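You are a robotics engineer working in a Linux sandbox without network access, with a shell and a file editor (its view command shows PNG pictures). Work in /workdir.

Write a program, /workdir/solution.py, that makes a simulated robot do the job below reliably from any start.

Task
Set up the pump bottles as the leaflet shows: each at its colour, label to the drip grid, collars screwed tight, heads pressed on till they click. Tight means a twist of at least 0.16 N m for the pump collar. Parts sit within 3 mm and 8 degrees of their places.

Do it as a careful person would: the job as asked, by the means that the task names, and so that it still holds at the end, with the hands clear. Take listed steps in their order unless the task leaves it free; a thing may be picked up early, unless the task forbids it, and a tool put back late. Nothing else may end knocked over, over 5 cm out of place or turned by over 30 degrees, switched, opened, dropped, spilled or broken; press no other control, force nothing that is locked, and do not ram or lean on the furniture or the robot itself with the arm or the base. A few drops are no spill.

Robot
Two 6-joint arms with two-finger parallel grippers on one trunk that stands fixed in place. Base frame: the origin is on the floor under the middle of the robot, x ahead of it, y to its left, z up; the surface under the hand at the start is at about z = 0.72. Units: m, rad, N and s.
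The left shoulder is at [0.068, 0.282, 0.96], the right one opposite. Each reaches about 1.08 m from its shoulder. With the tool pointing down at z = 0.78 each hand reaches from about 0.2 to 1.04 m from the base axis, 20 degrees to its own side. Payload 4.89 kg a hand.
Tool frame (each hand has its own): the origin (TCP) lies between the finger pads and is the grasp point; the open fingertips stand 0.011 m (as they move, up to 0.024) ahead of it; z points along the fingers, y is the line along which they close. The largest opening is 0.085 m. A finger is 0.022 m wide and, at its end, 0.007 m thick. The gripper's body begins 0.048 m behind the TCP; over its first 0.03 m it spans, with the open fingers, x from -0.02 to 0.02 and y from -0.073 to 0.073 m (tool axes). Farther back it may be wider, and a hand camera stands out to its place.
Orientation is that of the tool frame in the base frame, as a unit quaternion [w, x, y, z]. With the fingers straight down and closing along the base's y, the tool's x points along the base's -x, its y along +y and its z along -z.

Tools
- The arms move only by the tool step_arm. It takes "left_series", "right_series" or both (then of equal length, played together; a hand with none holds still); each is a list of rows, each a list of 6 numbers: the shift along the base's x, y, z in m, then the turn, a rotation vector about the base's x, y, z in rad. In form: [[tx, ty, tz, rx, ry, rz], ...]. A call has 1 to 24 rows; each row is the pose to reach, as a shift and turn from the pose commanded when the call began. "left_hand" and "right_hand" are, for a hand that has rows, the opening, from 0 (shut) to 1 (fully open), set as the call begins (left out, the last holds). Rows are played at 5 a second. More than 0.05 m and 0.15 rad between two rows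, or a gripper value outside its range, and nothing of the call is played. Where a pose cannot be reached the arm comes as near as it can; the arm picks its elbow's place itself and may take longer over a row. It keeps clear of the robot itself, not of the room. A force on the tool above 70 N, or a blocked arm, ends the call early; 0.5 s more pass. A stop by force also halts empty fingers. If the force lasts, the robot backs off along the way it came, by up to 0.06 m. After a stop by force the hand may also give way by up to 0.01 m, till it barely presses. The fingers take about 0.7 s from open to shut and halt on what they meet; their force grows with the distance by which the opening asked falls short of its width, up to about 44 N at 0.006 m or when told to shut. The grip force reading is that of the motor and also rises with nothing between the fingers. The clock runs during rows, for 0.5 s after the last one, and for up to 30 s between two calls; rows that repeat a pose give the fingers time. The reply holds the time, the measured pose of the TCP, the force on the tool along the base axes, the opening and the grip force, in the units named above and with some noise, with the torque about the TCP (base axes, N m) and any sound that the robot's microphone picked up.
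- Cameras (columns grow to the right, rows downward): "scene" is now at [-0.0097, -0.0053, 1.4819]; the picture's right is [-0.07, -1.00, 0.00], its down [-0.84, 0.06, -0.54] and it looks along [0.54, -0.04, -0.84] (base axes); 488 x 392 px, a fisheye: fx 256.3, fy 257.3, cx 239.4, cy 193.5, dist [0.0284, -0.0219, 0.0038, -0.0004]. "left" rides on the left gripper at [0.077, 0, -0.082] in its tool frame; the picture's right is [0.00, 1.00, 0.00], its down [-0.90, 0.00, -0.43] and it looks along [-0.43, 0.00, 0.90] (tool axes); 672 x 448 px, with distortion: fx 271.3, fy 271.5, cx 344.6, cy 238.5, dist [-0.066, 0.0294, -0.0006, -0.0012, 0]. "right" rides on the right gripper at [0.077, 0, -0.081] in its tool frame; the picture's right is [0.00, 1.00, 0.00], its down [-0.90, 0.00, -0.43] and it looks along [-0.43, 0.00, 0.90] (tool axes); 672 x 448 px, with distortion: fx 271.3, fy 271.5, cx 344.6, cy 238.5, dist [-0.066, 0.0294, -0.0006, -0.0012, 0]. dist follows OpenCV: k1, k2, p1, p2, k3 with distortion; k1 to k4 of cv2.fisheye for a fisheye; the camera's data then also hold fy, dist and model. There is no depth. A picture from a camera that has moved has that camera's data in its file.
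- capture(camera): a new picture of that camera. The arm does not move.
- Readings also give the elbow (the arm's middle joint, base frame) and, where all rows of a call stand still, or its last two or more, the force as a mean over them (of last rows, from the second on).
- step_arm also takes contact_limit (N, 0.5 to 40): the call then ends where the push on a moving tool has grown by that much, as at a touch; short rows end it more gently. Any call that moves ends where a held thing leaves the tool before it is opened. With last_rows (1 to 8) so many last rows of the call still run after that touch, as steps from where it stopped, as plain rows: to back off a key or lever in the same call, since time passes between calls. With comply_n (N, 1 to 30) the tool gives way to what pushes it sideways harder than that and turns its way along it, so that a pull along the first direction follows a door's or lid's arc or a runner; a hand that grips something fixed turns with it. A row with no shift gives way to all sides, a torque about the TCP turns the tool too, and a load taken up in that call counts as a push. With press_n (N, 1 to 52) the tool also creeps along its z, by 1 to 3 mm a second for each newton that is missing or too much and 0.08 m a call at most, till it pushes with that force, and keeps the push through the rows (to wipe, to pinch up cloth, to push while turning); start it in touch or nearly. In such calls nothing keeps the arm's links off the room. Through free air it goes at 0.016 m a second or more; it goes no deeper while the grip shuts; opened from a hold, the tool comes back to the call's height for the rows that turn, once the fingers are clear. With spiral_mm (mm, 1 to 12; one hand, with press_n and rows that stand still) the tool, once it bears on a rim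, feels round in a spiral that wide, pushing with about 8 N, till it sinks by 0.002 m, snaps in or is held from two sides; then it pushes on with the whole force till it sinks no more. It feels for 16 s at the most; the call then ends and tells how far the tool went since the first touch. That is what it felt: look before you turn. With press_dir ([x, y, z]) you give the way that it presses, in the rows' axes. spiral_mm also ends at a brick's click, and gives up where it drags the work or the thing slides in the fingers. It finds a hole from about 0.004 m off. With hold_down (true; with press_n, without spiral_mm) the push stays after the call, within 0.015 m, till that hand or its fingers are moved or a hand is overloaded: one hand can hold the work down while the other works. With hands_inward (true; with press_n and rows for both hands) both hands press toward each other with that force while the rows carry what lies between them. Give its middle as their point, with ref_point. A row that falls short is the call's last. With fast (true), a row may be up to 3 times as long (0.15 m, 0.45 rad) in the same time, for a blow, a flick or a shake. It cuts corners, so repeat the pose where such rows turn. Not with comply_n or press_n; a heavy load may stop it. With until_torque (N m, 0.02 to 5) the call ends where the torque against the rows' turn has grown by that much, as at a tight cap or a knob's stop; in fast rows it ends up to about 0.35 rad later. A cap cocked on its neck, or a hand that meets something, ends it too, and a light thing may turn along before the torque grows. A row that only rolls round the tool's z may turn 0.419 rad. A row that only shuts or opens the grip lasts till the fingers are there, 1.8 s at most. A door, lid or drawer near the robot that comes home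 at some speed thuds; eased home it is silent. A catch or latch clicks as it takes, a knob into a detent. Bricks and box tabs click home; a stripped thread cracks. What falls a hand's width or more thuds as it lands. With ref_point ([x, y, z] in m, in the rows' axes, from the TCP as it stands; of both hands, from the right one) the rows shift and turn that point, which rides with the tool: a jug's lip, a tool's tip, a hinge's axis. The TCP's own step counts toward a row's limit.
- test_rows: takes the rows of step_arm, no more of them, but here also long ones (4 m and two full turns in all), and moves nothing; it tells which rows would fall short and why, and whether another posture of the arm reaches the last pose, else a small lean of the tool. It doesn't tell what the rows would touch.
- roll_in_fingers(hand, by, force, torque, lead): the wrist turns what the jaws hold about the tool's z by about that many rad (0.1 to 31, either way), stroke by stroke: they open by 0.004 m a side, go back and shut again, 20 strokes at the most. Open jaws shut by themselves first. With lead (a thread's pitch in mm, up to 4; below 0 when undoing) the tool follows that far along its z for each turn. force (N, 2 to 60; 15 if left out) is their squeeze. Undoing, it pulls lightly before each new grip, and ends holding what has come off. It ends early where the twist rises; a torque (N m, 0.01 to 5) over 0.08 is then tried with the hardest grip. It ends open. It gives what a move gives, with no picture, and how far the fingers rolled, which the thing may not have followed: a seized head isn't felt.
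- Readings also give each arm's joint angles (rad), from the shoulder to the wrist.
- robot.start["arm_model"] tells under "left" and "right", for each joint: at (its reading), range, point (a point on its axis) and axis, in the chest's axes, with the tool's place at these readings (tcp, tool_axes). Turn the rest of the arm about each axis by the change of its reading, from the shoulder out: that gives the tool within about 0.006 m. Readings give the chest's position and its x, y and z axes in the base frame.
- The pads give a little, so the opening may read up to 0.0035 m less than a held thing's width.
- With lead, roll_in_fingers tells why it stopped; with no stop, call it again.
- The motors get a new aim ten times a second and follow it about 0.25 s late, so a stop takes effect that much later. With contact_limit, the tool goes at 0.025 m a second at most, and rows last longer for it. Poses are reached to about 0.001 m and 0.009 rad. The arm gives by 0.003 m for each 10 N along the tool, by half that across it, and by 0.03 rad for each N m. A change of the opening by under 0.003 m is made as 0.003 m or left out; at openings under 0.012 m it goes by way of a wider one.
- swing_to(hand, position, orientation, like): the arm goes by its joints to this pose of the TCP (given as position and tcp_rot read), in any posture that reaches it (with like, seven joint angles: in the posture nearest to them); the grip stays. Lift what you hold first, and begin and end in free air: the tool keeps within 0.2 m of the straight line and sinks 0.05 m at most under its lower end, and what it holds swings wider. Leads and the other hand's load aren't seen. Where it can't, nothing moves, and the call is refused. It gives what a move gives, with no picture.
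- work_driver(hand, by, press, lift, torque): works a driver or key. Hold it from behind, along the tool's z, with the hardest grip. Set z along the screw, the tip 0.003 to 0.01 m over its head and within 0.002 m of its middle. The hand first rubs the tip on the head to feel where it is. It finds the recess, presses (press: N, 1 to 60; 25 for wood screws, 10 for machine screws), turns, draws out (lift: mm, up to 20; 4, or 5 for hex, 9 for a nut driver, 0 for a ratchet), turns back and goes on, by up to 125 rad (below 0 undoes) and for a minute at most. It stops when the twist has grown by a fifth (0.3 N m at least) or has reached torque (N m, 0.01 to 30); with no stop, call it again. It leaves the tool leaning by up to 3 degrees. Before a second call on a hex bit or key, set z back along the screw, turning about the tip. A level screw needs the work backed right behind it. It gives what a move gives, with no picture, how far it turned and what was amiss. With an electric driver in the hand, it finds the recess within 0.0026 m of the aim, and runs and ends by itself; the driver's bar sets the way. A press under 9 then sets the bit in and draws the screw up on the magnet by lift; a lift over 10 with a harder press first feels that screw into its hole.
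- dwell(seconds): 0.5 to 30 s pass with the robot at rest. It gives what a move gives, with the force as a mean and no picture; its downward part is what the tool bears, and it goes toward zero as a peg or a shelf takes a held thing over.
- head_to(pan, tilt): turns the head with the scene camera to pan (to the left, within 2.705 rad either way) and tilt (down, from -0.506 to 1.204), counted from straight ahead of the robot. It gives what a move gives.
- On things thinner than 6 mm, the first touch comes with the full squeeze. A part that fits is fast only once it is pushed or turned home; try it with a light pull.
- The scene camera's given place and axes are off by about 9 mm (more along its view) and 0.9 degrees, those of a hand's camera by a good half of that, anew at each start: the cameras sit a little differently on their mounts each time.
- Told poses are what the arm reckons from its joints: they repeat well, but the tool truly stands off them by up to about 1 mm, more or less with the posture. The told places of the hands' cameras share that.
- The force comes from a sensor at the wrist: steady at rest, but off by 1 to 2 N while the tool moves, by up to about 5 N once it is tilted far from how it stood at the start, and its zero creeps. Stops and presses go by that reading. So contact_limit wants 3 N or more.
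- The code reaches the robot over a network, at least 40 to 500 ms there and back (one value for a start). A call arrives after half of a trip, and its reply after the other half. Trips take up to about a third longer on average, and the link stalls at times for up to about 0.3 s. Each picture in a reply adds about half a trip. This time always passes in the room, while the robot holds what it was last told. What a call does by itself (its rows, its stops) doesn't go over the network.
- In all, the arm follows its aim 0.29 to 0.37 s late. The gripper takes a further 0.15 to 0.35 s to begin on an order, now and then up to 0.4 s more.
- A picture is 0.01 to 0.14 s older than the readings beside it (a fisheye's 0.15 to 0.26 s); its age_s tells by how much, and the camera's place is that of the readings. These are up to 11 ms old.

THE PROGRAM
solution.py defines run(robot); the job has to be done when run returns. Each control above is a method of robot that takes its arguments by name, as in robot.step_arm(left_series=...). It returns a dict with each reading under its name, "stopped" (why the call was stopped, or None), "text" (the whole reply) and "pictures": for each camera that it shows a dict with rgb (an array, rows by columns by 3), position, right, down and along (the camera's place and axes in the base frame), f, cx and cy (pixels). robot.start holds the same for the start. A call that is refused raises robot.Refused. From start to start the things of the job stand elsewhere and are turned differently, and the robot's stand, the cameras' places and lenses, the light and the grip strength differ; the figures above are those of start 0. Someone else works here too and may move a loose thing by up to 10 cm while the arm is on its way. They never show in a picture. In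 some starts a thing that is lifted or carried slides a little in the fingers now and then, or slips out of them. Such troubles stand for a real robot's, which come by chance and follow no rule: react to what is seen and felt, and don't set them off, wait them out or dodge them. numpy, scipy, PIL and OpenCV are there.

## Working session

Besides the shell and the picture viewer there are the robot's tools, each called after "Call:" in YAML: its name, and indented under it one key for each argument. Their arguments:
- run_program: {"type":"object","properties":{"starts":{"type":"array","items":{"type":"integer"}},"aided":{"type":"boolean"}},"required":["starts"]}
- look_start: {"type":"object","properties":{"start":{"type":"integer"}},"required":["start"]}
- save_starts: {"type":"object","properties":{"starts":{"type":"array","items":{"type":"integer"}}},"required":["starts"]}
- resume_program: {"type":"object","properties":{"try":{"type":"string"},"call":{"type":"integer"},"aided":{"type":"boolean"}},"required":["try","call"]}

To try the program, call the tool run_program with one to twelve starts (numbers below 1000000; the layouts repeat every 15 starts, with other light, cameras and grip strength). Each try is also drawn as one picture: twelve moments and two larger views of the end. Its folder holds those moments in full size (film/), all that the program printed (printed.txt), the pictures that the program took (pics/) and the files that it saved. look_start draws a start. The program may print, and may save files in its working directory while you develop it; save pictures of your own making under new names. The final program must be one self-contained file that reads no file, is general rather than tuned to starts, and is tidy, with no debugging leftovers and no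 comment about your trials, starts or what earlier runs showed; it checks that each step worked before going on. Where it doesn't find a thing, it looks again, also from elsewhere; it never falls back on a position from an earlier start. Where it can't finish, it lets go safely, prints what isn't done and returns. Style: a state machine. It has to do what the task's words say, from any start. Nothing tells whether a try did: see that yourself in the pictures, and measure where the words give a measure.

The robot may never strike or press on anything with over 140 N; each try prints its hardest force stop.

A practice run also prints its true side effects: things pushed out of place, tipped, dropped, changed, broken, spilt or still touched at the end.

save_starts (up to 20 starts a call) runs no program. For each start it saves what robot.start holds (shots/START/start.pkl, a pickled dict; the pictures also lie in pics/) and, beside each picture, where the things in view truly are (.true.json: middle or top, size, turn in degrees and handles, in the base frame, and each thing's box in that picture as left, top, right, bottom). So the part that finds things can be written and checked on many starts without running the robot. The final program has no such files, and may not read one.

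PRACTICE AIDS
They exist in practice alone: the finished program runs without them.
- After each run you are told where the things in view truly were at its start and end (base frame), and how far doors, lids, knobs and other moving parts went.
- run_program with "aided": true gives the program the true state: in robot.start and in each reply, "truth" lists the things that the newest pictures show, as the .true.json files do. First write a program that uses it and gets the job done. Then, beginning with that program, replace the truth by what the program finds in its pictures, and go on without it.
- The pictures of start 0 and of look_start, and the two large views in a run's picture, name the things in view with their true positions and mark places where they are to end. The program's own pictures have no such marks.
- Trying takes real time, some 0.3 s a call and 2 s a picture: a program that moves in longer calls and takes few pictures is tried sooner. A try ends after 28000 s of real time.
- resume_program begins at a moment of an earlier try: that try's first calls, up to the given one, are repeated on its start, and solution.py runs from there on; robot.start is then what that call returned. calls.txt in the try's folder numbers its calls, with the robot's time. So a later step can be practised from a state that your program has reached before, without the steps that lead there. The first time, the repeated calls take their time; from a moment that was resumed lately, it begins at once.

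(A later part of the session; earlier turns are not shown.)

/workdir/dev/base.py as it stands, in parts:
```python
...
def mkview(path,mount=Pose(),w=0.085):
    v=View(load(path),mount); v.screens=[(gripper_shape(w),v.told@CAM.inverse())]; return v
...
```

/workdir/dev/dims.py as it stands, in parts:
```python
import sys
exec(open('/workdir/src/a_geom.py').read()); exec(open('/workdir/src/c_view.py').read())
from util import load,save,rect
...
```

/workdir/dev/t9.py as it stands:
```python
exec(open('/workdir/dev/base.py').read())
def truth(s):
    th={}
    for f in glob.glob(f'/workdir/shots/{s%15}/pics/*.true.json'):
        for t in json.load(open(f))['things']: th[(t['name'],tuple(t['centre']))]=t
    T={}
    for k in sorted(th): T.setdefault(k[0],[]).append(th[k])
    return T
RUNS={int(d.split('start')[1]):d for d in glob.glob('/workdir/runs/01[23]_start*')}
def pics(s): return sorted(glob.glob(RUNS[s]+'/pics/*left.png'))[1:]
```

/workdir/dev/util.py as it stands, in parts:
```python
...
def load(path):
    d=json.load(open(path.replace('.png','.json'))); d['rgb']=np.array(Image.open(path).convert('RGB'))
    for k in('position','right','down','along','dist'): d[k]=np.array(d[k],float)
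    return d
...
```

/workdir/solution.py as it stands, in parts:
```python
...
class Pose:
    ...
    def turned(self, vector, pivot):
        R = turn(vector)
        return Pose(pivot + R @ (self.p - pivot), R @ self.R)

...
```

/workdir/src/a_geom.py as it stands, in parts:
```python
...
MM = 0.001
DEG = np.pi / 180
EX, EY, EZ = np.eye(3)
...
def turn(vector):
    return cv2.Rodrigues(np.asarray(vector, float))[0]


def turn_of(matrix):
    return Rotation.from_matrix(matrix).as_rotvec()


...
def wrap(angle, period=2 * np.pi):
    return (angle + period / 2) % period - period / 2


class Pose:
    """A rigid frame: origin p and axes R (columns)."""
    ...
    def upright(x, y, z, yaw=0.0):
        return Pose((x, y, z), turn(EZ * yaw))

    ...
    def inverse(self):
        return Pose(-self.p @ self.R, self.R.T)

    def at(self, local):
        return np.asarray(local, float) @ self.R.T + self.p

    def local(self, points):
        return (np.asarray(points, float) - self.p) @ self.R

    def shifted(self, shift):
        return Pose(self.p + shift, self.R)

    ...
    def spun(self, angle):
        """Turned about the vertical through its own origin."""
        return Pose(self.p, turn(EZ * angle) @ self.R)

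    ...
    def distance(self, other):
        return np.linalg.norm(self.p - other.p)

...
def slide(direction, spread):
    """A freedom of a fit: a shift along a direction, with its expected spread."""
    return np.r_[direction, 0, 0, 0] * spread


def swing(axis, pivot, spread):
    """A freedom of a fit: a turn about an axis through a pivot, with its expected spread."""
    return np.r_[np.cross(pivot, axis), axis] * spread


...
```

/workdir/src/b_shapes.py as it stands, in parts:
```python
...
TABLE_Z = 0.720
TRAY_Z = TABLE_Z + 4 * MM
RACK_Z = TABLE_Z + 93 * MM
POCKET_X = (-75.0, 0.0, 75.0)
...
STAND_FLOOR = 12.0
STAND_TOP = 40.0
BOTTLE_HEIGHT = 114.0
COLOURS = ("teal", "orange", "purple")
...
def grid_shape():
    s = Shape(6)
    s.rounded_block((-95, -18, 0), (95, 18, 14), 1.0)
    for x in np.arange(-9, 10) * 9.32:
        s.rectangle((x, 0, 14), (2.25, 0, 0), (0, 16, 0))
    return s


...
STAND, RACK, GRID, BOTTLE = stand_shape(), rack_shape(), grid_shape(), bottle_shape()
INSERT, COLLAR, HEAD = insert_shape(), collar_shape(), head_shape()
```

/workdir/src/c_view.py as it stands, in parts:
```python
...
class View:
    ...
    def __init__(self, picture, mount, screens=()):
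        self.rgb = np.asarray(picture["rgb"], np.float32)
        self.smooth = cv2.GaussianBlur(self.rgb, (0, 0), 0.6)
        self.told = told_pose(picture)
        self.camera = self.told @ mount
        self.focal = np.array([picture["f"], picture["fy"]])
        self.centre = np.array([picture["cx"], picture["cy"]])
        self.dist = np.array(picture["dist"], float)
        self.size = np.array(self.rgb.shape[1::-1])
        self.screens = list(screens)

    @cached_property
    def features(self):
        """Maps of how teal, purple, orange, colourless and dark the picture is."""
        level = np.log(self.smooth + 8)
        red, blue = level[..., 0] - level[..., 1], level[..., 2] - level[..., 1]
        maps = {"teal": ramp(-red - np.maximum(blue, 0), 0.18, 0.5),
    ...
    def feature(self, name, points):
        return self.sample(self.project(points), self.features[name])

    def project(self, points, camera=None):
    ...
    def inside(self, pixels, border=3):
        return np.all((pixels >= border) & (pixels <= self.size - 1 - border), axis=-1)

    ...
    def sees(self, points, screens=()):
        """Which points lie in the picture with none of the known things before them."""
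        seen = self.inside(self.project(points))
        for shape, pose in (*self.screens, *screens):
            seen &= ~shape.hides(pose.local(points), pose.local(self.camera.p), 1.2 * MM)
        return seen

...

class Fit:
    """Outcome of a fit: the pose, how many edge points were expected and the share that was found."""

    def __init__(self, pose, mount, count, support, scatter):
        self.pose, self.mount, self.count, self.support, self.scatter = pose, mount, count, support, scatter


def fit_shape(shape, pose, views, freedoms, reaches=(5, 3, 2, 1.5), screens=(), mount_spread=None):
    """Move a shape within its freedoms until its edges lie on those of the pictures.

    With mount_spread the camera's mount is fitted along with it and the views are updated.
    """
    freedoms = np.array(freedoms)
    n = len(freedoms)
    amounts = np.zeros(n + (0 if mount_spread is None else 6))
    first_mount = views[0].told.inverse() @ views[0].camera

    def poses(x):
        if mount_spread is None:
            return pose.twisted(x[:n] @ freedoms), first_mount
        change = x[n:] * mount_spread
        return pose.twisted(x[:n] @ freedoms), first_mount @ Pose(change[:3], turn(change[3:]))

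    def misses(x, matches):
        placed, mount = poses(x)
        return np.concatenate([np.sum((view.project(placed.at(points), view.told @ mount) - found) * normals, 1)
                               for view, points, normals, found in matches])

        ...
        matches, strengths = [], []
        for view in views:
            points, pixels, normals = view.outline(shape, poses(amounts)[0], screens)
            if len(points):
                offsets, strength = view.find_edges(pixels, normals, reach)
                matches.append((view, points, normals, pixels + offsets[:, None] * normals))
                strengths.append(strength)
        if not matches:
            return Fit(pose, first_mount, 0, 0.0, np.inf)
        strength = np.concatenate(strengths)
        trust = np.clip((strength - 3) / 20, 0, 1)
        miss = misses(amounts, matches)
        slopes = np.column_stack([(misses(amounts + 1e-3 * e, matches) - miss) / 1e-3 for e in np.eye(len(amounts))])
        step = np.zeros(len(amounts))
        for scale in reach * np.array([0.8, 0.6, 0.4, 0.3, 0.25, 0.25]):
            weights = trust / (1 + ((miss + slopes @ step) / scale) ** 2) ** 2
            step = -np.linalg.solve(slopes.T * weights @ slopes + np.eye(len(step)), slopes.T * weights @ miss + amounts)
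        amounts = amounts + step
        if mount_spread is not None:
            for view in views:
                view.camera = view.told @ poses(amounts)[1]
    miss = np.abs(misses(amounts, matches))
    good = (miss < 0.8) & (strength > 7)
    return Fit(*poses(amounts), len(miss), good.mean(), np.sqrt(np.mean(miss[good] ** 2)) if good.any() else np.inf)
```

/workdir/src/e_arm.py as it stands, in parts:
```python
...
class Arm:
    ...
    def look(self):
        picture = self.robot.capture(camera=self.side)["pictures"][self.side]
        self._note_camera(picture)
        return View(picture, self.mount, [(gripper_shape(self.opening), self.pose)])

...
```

View /tmp/m.png

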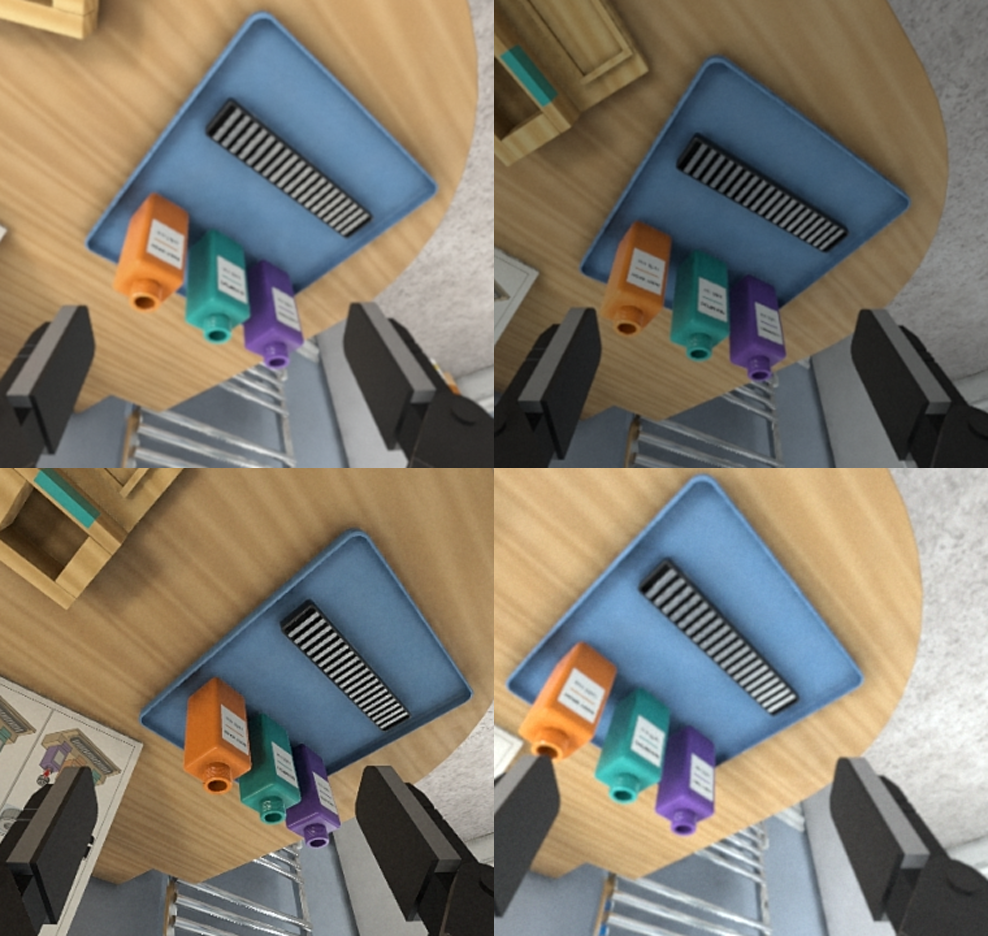

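```bash
cd /workdir && python3 - <<'E'
import re
s=open('src/c_view.py').read()
s=s.replace('''        self.rgb = np.asarray(picture["rgb"], np.float32)
        self.smooth = cv2.GaussianBlur(self.rgb, (0, 0), 0.6)
''','''        self.rgb = np.asarray(picture["rgb"], np.float32)
        gain = np.clip(195 / max(np.percentile(self.rgb.mean(-1), 90), 1), 1, 3)
        self.smooth = cv2.GaussianBlur(self.rgb * np.float32(gain), (0, 0), 0.6)
''')
s=s.replace('''class Fit:
    """Outcome of a fit: the pose, how many edge points were expected and the share that was found."""

    def __init__(self, pose, mount, count, support, scatter):
        self.pose, self.mount, self.count, self.support, self.scatter = pose, mount, count, support, scatter
''','''@dataclass
class Fit:
    """Outcome of a fit: the pose, how many edge points were expected and the share that was found."""
    pose: Pose
    count: int
    support: float

    @property
    def evidence(self):
        return self.count * (self.support - 0.35)
''')
s=s.replace("return Fit(pose, first_mount, 0, 0.0, np.inf)","return Fit(pose, 0, 0.0)")
s=s.replace('''    miss = np.abs(misses(amounts, matches))
    good = (miss < 0.8) & (strength > 7)
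    return Fit(*poses(amounts), len(miss), good.mean(), np.sqrt(np.mean(miss[good] ** 2)) if good.any() else np.inf)
''','''    found = (np.abs(misses(amounts, matches)) < 0.8) & (strength > 7)
    return Fit(poses(amounts)[0], len(found), found.mean())
''')
s=s.replace('''        self.screens = list(screens)

''','''        self.screens = list(screens)

    @property
    def mount(self):
        return self.told.inverse() @ self.camera

''')
s=s.replace("first_mount = views[0].told.inverse() @ views[0].camera","first_mount = views[0].mount")
open('src/c_view.py','w').write(s)
E
cat > src/d_search.py <<'E'


# ----------------------------------------------------------------------------------------------
# Finding things: spotted by their colours, then placed by their edges
# ----------------------------------------------------------------------------------------------

def ring(radius, z, count=8):
    angle = np.arange(count) * 2 * np.pi / count
    return [(radius * np.cos(a), radius * np.sin(a), z) for a in angle]


def lattice(xs, ys, zs):
    return list(itertools.product(*map(np.atleast_1d, (xs, ys, zs))))


class Clue:
    """A feature that is stronger, by about the full amount, at some points of a thing than at others (mm)."""

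    def __init__(self, feature, inside, outside, full, needed=True):
        self.feature, self.least = feature, -np.inf if needed else 0.4
        self.points = np.array(inside + outside) * MM
        self.weights = np.r_[np.ones(len(inside)) / len(inside), -np.ones(len(outside)) / max(len(outside), 1)] / full

    def rate(self, view, origins, yaws):
        c, s = np.cos(yaws)[:, None], np.sin(yaws)[:, None]
        x, y, z = self.points.T
        points = origins[:, None] + np.stack([c * x - s * y, s * x + c * y, 0 * c + z], -1)
        return np.clip(view.feature(self.feature, points) @ self.weights, self.least, 1.5)


@dataclass(eq=False)
class Look:
    """How a thing looks. Its first clue doesn't depend on how it is turned."""
    shape: Shape
    clues: list
    yaws: range         # degrees: the turns that look different
    floors: tuple       # the heights at which it can stand
    support: float      # the share of its edges that must be found
    spacing: float      # how near two of them can stand
    lookalikes: tuple = ()  # other poses, in its own frame, that are easily taken for the true one


def bottle_look(colour):
    return Look(BOTTLE, [
        Clue(colour, ring(17, 98), ring(42, 98), 0.7),
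        Clue("vivid", ring(14, 3), [], 0.8),
        Clue("dark", ring(3, 114, 4), ring(10, 114), 0.3, needed=False),
        Clue(colour, lattice((-19, 0, 19), (-19, 19), 98) + lattice((-19, 19), 0, 98),
             lattice((-28, 28), (-12, 12), 98) + lattice((-12, 12), (-28, 28), 98), 0.6),
        Clue("grey", lattice((-13, 13), -22.7, (48, 64, 80)), lattice((-20, 20), -22.7, (48, 64, 80)), 0.5, needed=False)],
        range(0, 360, 6), (TRAY_Z,), 0.5, 40 * MM, tuple(Pose().spun(k * np.pi / 2) for k in (1, 2, 3)))


TABS = [lattice((x - 14, x, x + 14), (1, 3), STAND_TOP) for x in POCKET_X]
STAND_LOOK = Look(STAND, [
    Clue("vivid", ring(2, STAND_TOP, 3), ring(27, STAND_TOP, 6), 0.7),
    *[Clue("vivid", tab, lattice((x - 27, x + 27), 2, STAND_TOP) + lattice(x, -22, STAND_TOP), 0.8)
      for tab, x in zip(TABS, POCKET_X)]],
    range(0, 360, 3), (TABLE_Z,), 0.62, 130 * MM, (Pose((0, 3.7 * MM, 0)).spun(np.pi),))
GRID_LOOK = Look(GRID, [
    Clue("grey", ring(10, 14, 4), ring(45, 14), 0.7),
    Clue("grey", lattice(range(-80, 81, 40), (-13, 13), 14), lattice(range(-80, 81, 40), (-27, 27), 10), 0.9),
    *[Clue("grey", lattice(side * np.array([86, 90, 93]), (-8, 8), 14),
           lattice(side * np.array([98, 101, 105]), (-8, 8), 10), 0.8) for side in (-1, 1)]],
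    range(0, 180, 3), (TRAY_Z,), 0.55, 100 * MM, tuple(Pose((k * BAR_PITCH * MM, 0, 0)) for k in (-2, -1, 1, 2)))
INSERT_LOOK = Look(INSERT, [
    Clue("grey", ring(9, 2), ring(16, 0), 0.8),
    Clue("grey", lattice(0, 0, (15, 28)), [], 0.9),
    Clue("dark", ring(16, 0), ring(3, 3, 3) + ring(1, 28, 3), 0.3)], range(1), (RACK_Z,), 0.5, 22 * MM)
COLLAR_LOOK = Look(COLLAR, [
    Clue("dark", ring(3.5, 17, 4), ring(11.3, 17), 1.4),
    Clue("grey", ring(11.3, 17), ring(23, 10), 0.6)], range(1), (TRAY_Z,), 0.6, 28 * MM)
HEAD_LOOK = Look(HEAD, [
    Clue("dark", ring(7, 13, 6), ring(20, 9), 0.7),
    Clue("dark", ring(18, 13, 12), ring(7, 13, 6) + ring(26, 13, 6), -0.3),
    Clue("grey", ring(6, 14, 6), ring(20, 9), 0.7),
    Clue("dark", lattice(0, (-17, -21, -25), 13), lattice((-8, 8), (-17, -21, -25), 13), 0.6)],
    range(0, 360, 6), (TRAY_Z,), 0.55, 20 * MM)


def standing(pose, spread=4 * MM, height=0.4 * MM):
    """The freedoms of a thing that stands upright."""
    return [slide(EX, spread), slide(EY, spread), slide(EZ, height), swing(EZ, pose.p, 3 * DEG)]


def adrift(pose):
    """The freedoms of a thing as seen by a camera whose own pose is in doubt."""
    return standing(pose, 8 * MM, 8 * MM) + [swing(axis, pose.p, 1 * DEG) for axis in (EX, EY)]


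def spot(look, view, centre, radius, most=5):
    """The places within a circle at which a picture's colours best suit a thing, with their scores."""
    x, y = (a.ravel() for a in np.meshgrid(*[np.arange(-radius, radius, 2 * MM)] * 2))
    origins = (np.c_[x, y, 0 * x] + (centre[0], centre[1], look.floors[0]))[np.hypot(x, y) < radius]
    middle = EZ * look.clues[0].points[0, 2]
    origins = origins[view.inside(view.project(origins + middle), 8)]
    yaws, score = np.zeros(len(origins)), np.ones(len(origins))
    for number, clue in enumerate(look.clues):
        if number == 1:
            best = np.argsort(-score)[:3000]
            best = np.repeat(best[view.sees(origins[best] + middle)], len(look.yaws))
            origins, score, yaws = origins[best], score[best], np.resize(look.yaws, len(best)) * DEG
        rating = clue.rate(view, origins, yaws)
        origins, yaws, score = (a[rating > 0.3] for a in (origins, yaws, score * rating))
    spots = []
    while len(score) and len(spots) < most:
        best = score.argmax()
        spots.append((score[best], Pose.upright(*origins[best], yaws[best])))
        apart = np.linalg.norm(origins - origins[best], axis=1) > 15 * MM
        origins, yaws, score = origins[apart], yaws[apart], score[apart]
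    return spots


def find(look, views, centre, radius, screens=(), freedoms=standing):
    """All things of one look within a circle, the surest first."""
    def fit(pose):
        return fit_shape(look.shape, pose, views, freedoms(pose), screens=screens)

    fits = []
    spots = sorted((s for view in views for s in spot(look, view, centre, radius)), key=lambda s: -s[0])
    for _, pose in spots[:16]:
        if not any(other.pose.distance(pose) < 4 * MM for other in fits):
            first = fit(pose)
            if first.evidence > 0 or len(views) == 1:
                best = max([first] + [fit(first.pose @ other) for other in look.lookalikes], key=lambda f: f.evidence)
                if best.support > look.support and best.count > 0.2 * len(look.shape.points):
                    fits.append(best)
    found = []
    for best in sorted(fits, key=lambda f: -f.evidence):
        if all(best.pose.distance(other.pose) > look.spacing for other in found):
            found.append(best)
    return found
E
sed -i 's/np.arange(-9, 10) \* 9.32/np.arange(-9, 10) * BAR_PITCH/; s/^BOTTLE_HEIGHT = 114.0/BAR_PITCH = 9.32\nBOTTLE_HEIGHT = 114.0/' src/b_shapes.py
cat > dev/t12.py <<'E'
exec(open('/workdir/dev/t9.py').read())
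MO=pickle.load(open('dev/mounts.pkl','rb'))
K={'bamboo bottle stand':STAND_LOOK,'drip grid':GRID_LOOK,'pump insert':INSERT_LOOK,'pump collar':COLLAR_LOOK,'pump head':HEAD_LOOK,**{c+' bottle':bottle_look(c) for c in COLOURS}}
only=[a for a in sys.argv[1:] if not a.isdigit()]
for s in [int(a) for a in sys.argv[1:] if a.isdigit()]:
    T=truth(s); V=[mkview(p,Pose(*MO[s][:2])) for p in pics(s)[:6]]; out=[]; t0=time.time()
    for name,k in K.items():
        if only and not any(o in name for o in only): continue
        tr=[Pose.upright(*t['centre'][:2],k.floors[0],t['yaw']*DEG) for t in T.get(name,[])]
        if k is HEAD_LOOK: tr=[Pose(p.at((0,.0095,0)),p.R) for p in tr]
        F=find(k,V,(0.7,0.1),0.6); o=[]
        for f in F:
            d=[f.pose.distance(q) for q in tr]+[9]; i=np.argmin(d)
            dy=wrap(f.pose.yaw-tr[i].yaw,np.pi if k is GRID_LOOK else 2*np.pi)/DEG if i<len(tr) and len(k.yaws)>1 else 0
            o.append('%.2f'%f.support+('' if d[i]<0.003 and abs(dy)<4 else '!(%.0fmm %.0f n%d)'%(d[i]*1e3,dy,f.count)))
        out.append(name.split()[-1 if 'pump' in name else 0][:4]+' '+','.join(o)+('' if len(F)==(3 if 'pump' in name else 1) else ' #%d'%len(F)))
    print(s,'%.0fs'%(time.time()-t0),' | '.join(out),flush=True)
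E
export OMP_NUM_THREADS=1 OPENBLAS_NUM_THREADS=1; (python3 dev/t12.py 0 1 2 3 4 5 6 > /tmp/a.txt &  python3 dev/t12.py 7 8 9 10 11 12 14 > /tmp/b.txt; wait); cat /tmp/a.txt /tmp/b.txt
```

```text
0 30s bamb 0.84 | drip 0.86 | inse 0.74,0.73,0.68 | coll 0.89,0.84,0.88 | head 0.77,0.60!(512mm 26 n342),0.70!(2mm 7 n205),0.70 #4 | teal 0.73 | oran 0.79 | purp 0.71
1 33s bamb 0.89 | drip 0.92 | inse 0.81,0.74,0.71 | coll 0.93,0.91,0.96 | head 0.84,0.59!(460mm 159 n383),0.55!(631mm -17 n415),0.74!(1mm 5 n203),0.70!(1mm 7 n204) #5 | teal 0.78 | oran 0.91 | purp 0.80
2 32s bamb 0.83 | drip 0.88 | inse 0.72,0.65,0.64 | coll 0.76,0.78,0.83 | head 0.56!(518mm 155 n402),0.70!(1mm 10 n204),0.67!(1mm 11 n205),0.67!(1mm 10 n204) #4 | teal 0.64 | oran 0.83 | purp 0.65
3 35s bamb 0.80 | drip 0.96!(3mm -0 n1224) | inse 0.76,0.75,0.70 | coll 0.86,1.00,0.79 | head 0.85,0.62!(659mm -163 n431),0.93,0.62!(491mm 156 n420),0.85,0.60!(516mm 67 n409) #6 | teal 0.80 | oran 0.95 | purp 0.77
4 34s bamb 0.81 | drip 0.78 | inse 0.84,0.81,0.73 | coll 0.87,1.00,0.97 | head 0.87,0.81,0.59!(621mm -12 n304),0.58!(0mm 7 n191) #4 | teal 0.78 | oran 0.86 | purp 0.76
5 32s bamb 0.78 | drip 0.91 | inse 0.80,0.68,0.70 | coll 0.86,0.85,0.89 | head 0.62!(620mm 6 n412),0.83,0.80,0.77 #4 | teal 0.76 | oran 0.76 | purp 0.72
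6 31s bamb 0.92 | drip 0.95 | inse 0.78,0.77,0.81 | coll 0.97,0.98,0.96 | head 0.65!(643mm -23 n414),0.90,0.60!(509mm -102 n426),0.60!(475mm 12 n407),0.83,0.83 #6 | teal 0.86 | oran 0.92 | purp 0.79
7 35s bamb 0.92 | drip 0.95 | inse 0.84,0.76,0.81 | coll 0.94,0.97,0.97 | head 0.88,0.88,0.64!(641mm -169 n431),0.63!(472mm 155 n409),0.90 #5 | teal 0.83 | oran 0.87 | purp 0.83
8 32s bamb 0.91 | drip 0.95 | inse 0.74,0.78,0.82 | coll 0.97,0.94,1.00 | head 0.62!(630mm -152 n431),0.61!(463mm 168 n424),0.80,0.75!(1mm 9 n204) #4 | teal 0.89 | oran 0.89 | purp 0.84
9 34s bamb 0.83 | drip 0.94 | inse 0.79,0.76,0.74 | coll 0.87,0.87,0.82 | head 0.74!(1mm 5 n251),0.55!(653mm -165 n431),0.75!(1mm 7 n206),0.72!(1mm 5 n204),0.58!(484mm 158 n266) #5 | teal 0.70 | oran 0.83 | purp 0.71
10 31s bamb 0.74 | drip 0.77 | inse 0.66,0.63,0.66 | coll 0.72,0.85,0.83 | head 0.57!(610mm -33 n416),0.76,0.77!(1mm 5 n200),0.69!(1mm 9 n197) #4 | teal 0.65 | oran 0.80 | purp 0.71
11 33s bamb  #0 | drip 0.87 | inse 0.73,0.67,0.65 | coll 0.83,0.74,0.86 | head 0.61!(640mm -15 n407),0.71,0.66!(1mm 10 n257),0.63!(0mm 7 n204),0.57!(479mm 19 n204) #5 | teal 0.76 | oran 0.68 | purp 0.73
12 34s bamb  #0 | drip 0.78!(8mm -1 n1132) | inse 0.64!(4mm 0 n590),0.65!(4mm 0 n513),0.52 | coll  #0 | head 0.62!(612mm -22 n404),0.66!(3mm 5 n205),0.64!(4mm 5 n203),0.58!(4mm 5 n240) #4 | teal 0.64 | oran 0.60!(4mm -2 n962) | purp 0.57!(3mm -1 n544)
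14 32s bamb 0.91 | drip 0.92 | inse 0.75,0.75,0.64 | coll 0.86,0.99,0.96 | head 0.59!(691mm -166 n429),0.60!(522mm 157 n418),0.81!(1mm 4 n202),0.72!(1mm 7 n204),0.69!(1mm 6 n202) #5 | teal 0.80 | oran 0.92 | purp 0.73
```

```bash
cd /workdir && python3 - <<'E'
s=open('src/d_search.py').read()
s=s.replace("def spot(look, view, centre, radius, most=5):","def spot(look, view, centre, radius, screens, most=5):")
s=s.replace("view.sees(origins[best] + middle)]","view.sees(origins[best] + middle, screens)]")
s=s.replace("spot(look, view, centre, radius))","spot(look, view, centre, radius, screens))")
s=s.replace("swing(EZ, pose.p, 3 * DEG)]","swing(EZ, pose.p, 8 * DEG)]")
s=s.replace("(TABLE_Z,), 0.62,","(TABLE_Z,), 0.55,")
s+='''

def calibrate(views, stand):
    """Correct the views' mount so that the stand shows in one place from all of them; gives the stand's fit."""
    spread = np.array([5 * MM, 5 * MM, 9 * MM, DEG, DEG, DEG])
    marks = np.array(lattice((-100, 0, 100), 55, STAND_TOP) + lattice((-100, 100), -55, STAND_FLOOR)) * MM
    sightings = [(view, view.project(fit.pose.at(marks))) for view in views
                 for fit in find(STAND_LOOK, [view], stand.p, 40 * MM, freedoms=adrift)[:1]]
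    if len(sightings) < 3:
        return Fit(stand, 0, 0.0)

    def poses(x):
        return Pose(x[:3], turn(x[3:6])), stand.shifted((x[6], x[7], 0)).spun(x[8])

    def misses(x):
        mount, placed = poses(x)
        return np.r_[np.ravel([view.project(placed.at(marks), view.told @ mount) - seen for view, seen in sightings]),
                     x[:6] / spread]

    mount, stand = poses(least_squares(misses, np.zeros(9), loss="soft_l1", x_scale=0.01).x)
    for view in views:
        view.camera = view.told @ mount
    return fit_shape(STAND, stand, views, standing(stand), (3, 2, 1.5, 1.5), mount_spread=spread)
'''
open('src/d_search.py','w').write(s)
E
cat > dev/t13.py <<'E'
exec(open('/workdir/dev/t9.py').read())
MO=pickle.load(open('dev/mounts.pkl','rb'))
for s in [int(a) for a in sys.argv[1:] if a.isdigit()]:
    T=truth(s); t=T['bamboo bottle stand'][0]; tr=Pose.upright(*t['centre'][:2],.72,t['yaw']*DEG); t0=time.time()
    V=[mkview(p) for p in pics(s)[:10]]
    fs=[f for v in V[:6] for f in find(STAND_LOOK,[v],(0.7,0.1),0.6,freedoms=adrift)]
    fs.sort(key=lambda f:-f.evidence); t1=time.time()
    o=' '.join('%.2f/%d/%.0fmm/%.0f'%(f.support,f.count,f.pose.distance(tr)*1e3,wrap(f.pose.yaw-tr.yaw)/DEG) for f in fs)
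    S=Pose.upright(*fs[0].pose.p[:2],.72,fs[0].pose.yaw)
    f=calibrate(V[6:],S); m=V[6].mount
    print(s,'%.0f %.0f'%(t1-t0,time.time()-t1),o,'\n    %.2f'%f.support,((f.pose.p-tr.p)*1e3).round(1),'%.1f'%(wrap(f.pose.yaw-tr.yaw)/DEG),'mount',(m.p*1e3).round(1),(turn_of(m.R)/DEG).round(2),'was',(MO[s][0]*1e3).round(1),flush=True)
    pickle.dump((m.p,m.R,f.pose.p,f.pose.R),open(f'/tmp/mo{s}.pkl','wb'))
E
export OMP_NUM_THREADS=1 OPENBLAS_NUM_THREADS=1; (python3 dev/t13.py 0 1 2 3 4 5 6 > /tmp/a.txt &  python3 dev/t13.py 7 8 9 10 11 12 14 > /tmp/b.txt; wait); cat /tmp/a.txt /tmp/b.txt
```

```text
0 6 2 0.86/611/6mm/0 0.84/611/10mm/-0 0.88/512/6mm/-0 0.70/611/9mm/-1 
    0.85 [ 0.1 -0.2  0.3] -0.4 mount [-1.1  0.6 -1.3] [0.72 0.04 0.56] was [-1.6  0.1 -1.2]
1 7 3 0.91/611/12mm/-0 0.91/611/12mm/-0 0.91/592/12mm/-0 0.90/465/10mm/-0 
    0.87 [-0.2  0.  -0. ] -0.6 mount [-2.9  6.3 -6.7] [-0.16 -0.26  0.32] was [-2.9  6.1 -6.6]
2 6 2 0.86/611/7mm/-1 0.86/611/10mm/-0 0.85/611/4mm/-1 0.85/611/8mm/-1 
    0.84 [ 0.5  1.4 -0.3] -0.5 mount [0.2 2.1 6.7] [ 0.22 -0.5  -0.36] was [0.1 1.6 6.8]
3 6 2 0.94/611/6mm/-0 0.93/611/9mm/-0 0.93/533/5mm/-0 0.88/560/7mm/-0 
    0.90 [-1.1 -0.6 -0.5] -0.2 mount [-5.3  1.1  3.7] [-0.37  0.53  0.15] was [-5.1  1.1  3.6]
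4 6 2 0.95/611/4mm/0 0.95/611/3mm/-0 0.91/477/4mm/0 0.99/283/5mm/0 
    0.89 [-0.9  0.3 -0.2] -0.3 mount [-0.5  0.4  4. ] [ 0.05 -0.1   0.37] was [-0.5  0.5  4. ]
5 7 3 0.90/611/6mm/1 0.89/611/7mm/0 0.85/495/8mm/1 0.71/611/7mm/1 
    0.86 [-0.3 -0.  -0.2] -0.1 mount [ 1.5  2.3 -6. ] [ 0.29 -0.17  0.64] was [ 1.5  2.  -6. ]
6 6 3 0.93/611/4mm/-0 0.93/611/4mm/-1 0.92/611/5mm/-1 0.90/506/1mm/-0 
    0.89 [-0.4 -0.2  0.1] 0.1 mount [0.9 2.3 1.1] [ 0.3   0.19 -0.54] was [0.9 2.1 1.2]
7 7 2 0.97/611/3mm/-0 0.92/611/3mm/-0 0.90/611/3mm/-0 0.78/611/15mm/-1 
    0.91 [ 0.8 -0.  -0.2] -0.1 mount [ 2.  -3.6  1.2] [-0.12 -0.21 -0.18] was [ 2.1 -3.7  1.3]
8 7 2 0.97/611/10mm/-1 0.94/608/11mm/-0 0.93/611/8mm/-0 
    0.88 [-0.3 -0.2 -0.1] -0.5 mount [-3.1 -0.3 10.4] [-0.09 -0.08  0.05] was [-3.2 -0.4 10.4]
9 6 2 0.86/605/10mm/-0 0.86/611/10mm/0 0.85/588/10mm/0 0.65/549/13mm/1 
    0.85 [-0.7  0.2 -0. ] 0.3 mount [5.3 5.6 8.5] [ 0.06 -0.42 -0.35] was [5.5 5.5 8.5]
10 7 2 0.90/611/8mm/-0 0.88/609/7mm/-0 0.93/450/7mm/-0 
    0.84 [0.2 0.2 0.1] 0.0 mount [ 0.5 -2.3 -4.3] [ 0.23  0.37 -0.13] was [ 0.6 -2.6 -4.3]
11 6 2 0.86/611/6mm/-0 0.86/584/8mm/-0 0.83/589/9mm/-0 0.58/611/14mm/-0 
    0.87 [-0.   0.1 -0.1] -0.0 mount [-5.8 -2.1 -0.2] [ 0.07 -0.14 -0.42] was [-5.9 -2.1 -0.2]
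12 6 2 0.95/611/14mm/-1 0.91/611/12mm/-0 0.90/611/12mm/-1 0.66/579/14mm/-1 
    0.88 [-0.3 -0.7 -1.1] -0.8 mount [-2.1 -2.6 14.9] [-0.28 -0.02  0.18] was [-1.9 -2.5 14.8]
14 7 2 0.93/611/11mm/-0 0.92/468/10mm/-0 0.73/611/12mm/-2 0.69/611/2mm/1 
    0.86 [ 1.2 -0.2  0.1] 0.0 mount [-0.9 -0.1 -8.5] [ 0.06  0.56 -0.18] was [-0.9 -0.4 -8.5]
```

```bash
cd /workdir && cat > dev/t14.py <<'E'
exec(open('/workdir/dev/t9.py').read())
for s in [int(a) for a in sys.argv[1:] if a.isdigit()]:
    mp,mR,sp,sR=pickle.load(open(f'/tmp/mo{s}.pkl','rb')); S=Pose(sp,sR); print(s)
    for k,p in enumerate(pics(s)):
        v=mkview(p,Pose(mp,mR)); f=fit_shape(STAND,S,[v],adrift(S),(6,4,3,2,1.5,1.5))
        if f.count>200: print('  ',k,'age',json.load(open(p[:-3]+'json')).get('age_s'),'%.2f'%f.support,f.count,((f.pose.p-S.p)*1e3).round(1),(turn_of(f.pose.R@S.R.T)/DEG).round(2),'in cam',((f.pose.p-S.p)@v.camera.R*1e3).round(1),'at',(v.camera.local(S.p)*1e3).round(0))
E
python3 dev/t14.py 12 11 0; cat runs/013_start12/pics/005_left.json; cat runs/013_start12/calls.txt | cut -c1-110 | head -20
```

```text
12
   0 age 0.106 0.89 580 [-2.5 -2.7 -1.9] [ 0.02  0.04 -0.23] in cam [-2.5 -3.3  0.5] at [-427.  -25.  462.]
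   1 age 0.098 0.91 611 [-0.6 -2.2 -0.6] [ 0.28 -0.05  0.08] in cam [-2.2  0.1  0.7] at [-25.  83. 515.]
   2 age 0.122 0.74 611 [-9.4 -2.3  9.4] [-0.88  0.81 -0.88] in cam [ -9.   1. -10.] at [377.  -5. 475.]
   4 age 0.103 0.95 611 [ 0.2  0.4 -0.8] [-0.03 -0.23  0.05] in cam [ 0.4 -0.5  0.7] at [ -30. -179.  383.]
   6 age 0.1 0.86 611 [ 0.   0.1 -0. ] [ 0.08 -0.05  0.03] in cam [0.1 0.  0. ] at [  1. -43. 246.]
   7 age 0.103 0.96 611 [-0.2 -0.1 -0.1] [ 0.11 -0.12  0.06] in cam [-0.2 -0.1  0.1] at [  3. -53. 239.]
   8 age 0.119 0.87 611 [ 0.  0. -0.] [ 0.02 -0.01 -0.02] in cam [ 0.  -0.1  0. ] at [  3. -42. 246.]
   9 age 0.125 0.87 611 [0.1 0.  0.2] [ 0.04 -0.    0.05] in cam [ 0.1  0.1 -0.1] at [  1. -40. 247.]
   10 age 0.116 0.92 372 [ 2.  -1.6  0.3] [ 0.03 -0.24  0.11] in cam [0.3 2.4 0.9] at [323. -21. 307.]
   11 age 0.101 0.97 250 [-1.9  0.5 -1.2] [ 0.1  -0.05 -0.12] in cam [ 0.4 -2.2 -0.3] at [-247. -181.  213.]
11
   0 age 0.035 0.90 611 [ 0.6 -1.8 -0.3] [-0.03  0.14 -0.11] in cam [-1.8  0.2  0.5] at [-342.  -24.  480.]
   1 age 0.041 0.86 611 [-0.4 -0.6 -1.3] [-0.06 -0.01  0.05] in cam [-0.8 -0.7  1.1] at [ 48.  56. 513.]
   2 age 0.047 0.84 589 [-0.4  0.7 -1.1] [0.   0.01 0.1 ] in cam [ 0.1 -1.2  0.6] at [427. -55. 461.]
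   4 age 0.026 0.86 584 [-0.3 -0.5 -0.6] [-0.33 -0.05 -0.01] in cam [-0.6 -0.5  0.4] at [  48. -205.  374.]
   5 age 0.025 0.90 311 [ 0.1 -1.6  0.2] [-0.1   0.14 -0.23] in cam [-1.6  0.1 -0.2] at [-341. -268.  324.]
   6 age 0.033 0.86 611 [-0.  -0.1 -0. ] [-0.14  0.07 -0.03] in cam [-0.1 -0.  -0. ] at [  7. -43. 261.]
   7 age 0.053 0.94 611 [0.2 0.3 0. ] [ 0.04  0.22 -0.04] in cam [ 0.3 -0.1 -0.2] at [  6. -51. 254.]
   8 age 0.027 0.83 611 [-0.1 -0.1  0.1] [-0.05  0.09 -0.08] in cam [-0.1  0.2 -0. ] at [  6. -43. 260.]
   9 age 0.024 0.87 611 [ 0. -0.  0.] [-0.22 -0.06 -0.01] in cam [0.  0.1 0. ] at [  7. -37. 262.]
   10 age 0.033 0.95 263 [-0.6  0.6 -0.5] [-0.12 -0.    0.08] in cam [ 0. -1.  0.] at [339. -60. 298.]
   11 age 0.039 0.97 344 [-0.  -0.8 -0.1] [-0.16  0.11 -0.13] in cam [-0.8 -0.1  0.1] at [-161. -184.  228.]
0
   0 age 0.017 0.85 611 [ 0.8 -2.2 -0.6] [-0.25 -0.01 -0.17] in cam [-2.3  0.4  0.8] at [-356.  -68.  454.]
   1 age 0.041 0.86 611 [ 0.3 -1.3 -0.6] [-0.12  0.06  0.05] in cam [-1.   0.5  0.9] at [  8.  11. 493.]
   2 age 0.035 0.87 611 [ 1.  -0.5 -1. ] [0.11 0.01 0.13] in cam [0.6 0.5 1.3] at [367. -82. 451.]
   4 age 0.021 0.88 511 [-0.  -0.4 -0.6] [-0.42 -0.51 -0.04] in cam [-0.4 -0.2  0.5] at [   3. -239.  347.]
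   6 age 0.016 0.81 611 [ 0.1 -0.1 -0.4] [-0.15 -0.17 -0.03] in cam [-0.1 -0.2  0.3] at [  1. -41. 262.]
   7 age 0.041 0.92 611 [-0.  -0.   0.2] [-0.08 -0.11 -0.03] in cam [-0.   0.1 -0.1] at [ -1. -51. 255.]
   8 age 0.03 0.81 611 [0. 0. 0.] [-0.08 -0.27 -0.03] in cam [ 0.  0. -0.] at [ -0. -42. 261.]
   9 age 0.033 0.87 611 [ 0.1  0.1 -0.1] [-0.1  -0.15  0.03] in cam [0.1 0.1 0.1] at [  0. -36. 264.]
   10 age 0.021 0.83 357 [-0.2  0.1  0.5] [0.44 0.22 0.25] in cam [-0.1  0.  -0.6] at [320. -55. 304.]
{"position": [0.5613, 0.464, 1.1613], "right": [-0.0844, 0.9964, 0.0006], "down": [0.9002, 0.076, 0.4287], "along": [0.4272, 0.0368, -0.9034], "f": 271.3, "cx": 344.6, "cy": 238.5, "fy": 271.5, "dist": [-0.066, 0.0294, -0.0006, -0.0012, 0], "model": "radial", "age_s": 0.106}1 3.1 s step_arm
2 5.1 s step_arm
3 8.3 s step_arm
4 8.7 s capture
5 12.0 s step_arm
6 12.3 s capture
7 15.6 s step_arm
8 16.0 s capture
9 18.9 s step_arm
10 19.3 s capture
11 23.2 s step_arm
12 23.6 s capture
13 27.5 s step_arm
14 27.9 s capture
15 31.9 s step_arm
16 32.3 s capture
17 36.0 s step_arm
18 36.4 s capture
19 39.9 s step_arm
20 40.3 s capture
```

```bash
cd /workdir && sed -i 's/calibrate(V\[6:\],S)/calibrate(V,S)/; s/^    o=.*/    o=""/; s/o,.\\n    %.2f.%f.support/"%.2f"%f.support/' dev/t13.py && export OMP_NUM_THREADS=1 OPENBLAS_NUM_THREADS=1; (python3 dev/t13.py 0 1 2 3 4 5 6 > /tmp/a.txt &  python3 dev/t13.py 7 8 9 10 11 12 14 > /tmp/b.txt; wait); cat /tmp/a.txt /tmp/b.txt; python3 dev/t14.py 12 0
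```

```text
0 7 4 0.86 [ 0.  -0.2  0.3] -0.4 mount [-1.7  0.8 -0.9] [0.78 0.17 0.55] was [-1.6  0.1 -1.2]
1 7 4 0.89 [-0.2  0.  -0.1] -0.4 mount [-3.1  6.1 -6.5] [-0.21 -0.21  0.21] was [-2.9  6.1 -6.6]
2 6 4 0.84 [ 0.5  1.4 -0.3] -0.3 mount [-0.3  2.2  7. ] [ 0.27 -0.35 -0.5 ] was [0.1 1.6 6.8]
3 6 5 0.90 [-1.2 -0.6 -0.6] -0.0 mount [-5.4  0.8  3.9] [-0.44  0.6   0.  ] was [-5.1  1.1  3.6]
4 7 4 0.91 [-0.9  0.2 -0.2] -0.1 mount [-0.8  0.1  4. ] [-0.03 -0.    0.17] was [-0.5  0.5  4. ]
5 7 5 0.87 [-0.3 -0.  -0.3] -0.3 mount [ 1.5  2.  -5.7] [ 0.25 -0.19  0.76] was [ 1.5  2.  -6. ]
6 7 6 0.90 [-0.4 -0.2  0. ] 0.1 mount [0.7 2.6 1.4] [ 0.39  0.25 -0.53] was [0.9 2.1 1.2]
7 7 5 0.92 [ 0.8 -0.1 -0.2] -0.0 mount [ 2.1 -3.5  1.4] [-0.1  -0.22 -0.24] was [ 2.1 -3.7  1.3]
8 7 3 0.90 [-0.4 -0.2 -0.2] -0.5 mount [-2.8 -0.6 10.4] [-0.13 -0.13 -0.03] was [-3.2 -0.4 10.4]
9 6 4 0.85 [-0.7  0.2 -0.1] 0.2 mount [5.5 5.5 8.5] [ 0.05 -0.48 -0.26] was [5.5 5.5 8.5]
10 6 4 0.87 [ 0.2  0.2 -0.1] -0.2 mount [ 0.6 -2.4 -4.1] [0.25 0.32 0.09] was [ 0.6 -2.6 -4.3]
11 6 4 0.86 [ 0.   0.1 -0.1] -0.1 mount [-6.4 -2.4 -0.1] [-0.02 -0.01 -0.3 ] was [-5.9 -2.1 -0.2]
12 7 4 0.89 [-0.3 -0.8 -1.1] -0.4 mount [-2.4 -2.4 15.1] [-0.24  0.14 -0.25] was [-1.9 -2.5 14.8]
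14 8 4 0.89 [ 1.2 -0.2 -0. ] 0.0 mount [-0.8 -0.2 -8.3] [ 0.04  0.55 -0.18] was [-0.9 -0.4 -8.5]
12
   0 age 0.106 0.89 580 [ 0.8 -1.7 -1.7] [-0.03  0.07 -0.23] in cam [-1.8 -0.2  1.8] at [-427.  -28.  460.]
   1 age 0.098 0.91 611 [ 0.3 -0.7 -0.9] [0.25 0.01 0.09] in cam [-0.5  0.1  1. ] at [-27.  83. 515.]
   2 age 0.122 0.90 611 [ 1.   0.2 -0.5] [-0.02 -0.24  0.04] in cam [0.9 0.1 0.6] at [376.  -2. 476.]
   4 age 0.103 0.96 611 [ 0.1 -0.2 -0.8] [-0.13 -0.14  0.03] in cam [-0.2 -0.4  0.7] at [ -30. -179.  383.]
   6 age 0.1 0.86 611 [ 0.1  0.1 -0.1] [ 0.02 -0.02  0.03] in cam [0.1 0.1 0.2] at [  1. -43. 246.]
   7 age 0.103 0.96 611 [-0.2 -0.2 -0.2] [ 0.01  0.09 -0.01] in cam [-0.3 -0.1  0.1] at [  3. -53. 239.]
   8 age 0.119 0.87 611 [ 0.1  0.  -0.1] [ 0.08  0.01 -0.03] in cam [ 0.  -0.1  0.1] at [  3. -42. 246.]
   9 age 0.125 0.87 611 [0.1 0.1 0.1] [ 0.09 -0.    0.05] in cam [ 0.2  0.1 -0.1] at [  1. -39. 247.]
   10 age 0.116 0.92 372 [ 0.4  0.5 -0.2] [ 0.02 -0.18  0.1 ] in cam [ 0.7 -0.1  0.1] at [322. -18. 307.]
   11 age 0.101 0.97 250 [ 0.  -0.6 -0.4] [-0.04 -0.01 -0.14] in cam [-0.6 -0.3  0.3] at [-246. -183.  212.]
0
   0 age 0.017 0.85 611 [ 1.1 -1.8 -1.8] [-0.16  0.05 -0.16] in cam [-1.9  0.1  2. ] at [-356.  -68.  453.]
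   1 age 0.041 0.86 611 [ 0.4 -0.6 -1. ] [-0.03  0.04  0.06] in cam [-0.4  0.2  1.2] at [  8.  12. 493.]
   2 age 0.035 0.87 611 [ 1.1  0.3 -0.6] [ 0.21 -0.04  0.13] in cam [1.  0.1 0.7] at [366. -81. 452.]
   4 age 0.021 0.88 511 [ 0.  -0.1 -0.8] [-0.35 -0.5  -0.01] in cam [-0.1 -0.4  0.6] at [   3. -239.  347.]
   6 age 0.016 0.82 611 [ 0.1 -0.1 -0.7] [-0.15 -0.06 -0.02] in cam [-0.1 -0.3  0.6] at [  1. -40. 262.]
   7 age 0.041 0.92 611 [ 0.2 -0.  -0.1] [ 0.01 -0.07  0.02] in cam [0.  0.  0.2] at [ -1. -51. 255.]
   8 age 0.03 0.81 611 [ 0.1  0.  -0.3] [-0.01 -0.36 -0.03] in cam [ 0.1 -0.1  0.3] at [ -0. -42. 261.]
   9 age 0.033 0.88 611 [ 0.1  0.1 -0.4] [ 0.02 -0.13  0.01] in cam [ 0.2 -0.   0.4] at [  0. -36. 264.]
   10 age 0.021 0.84 357 [-0.4  0.5  0.8] [0.54 0.19 0.25] in cam [ 0.1 -0.2 -1. ] at [320. -55. 305.]
```

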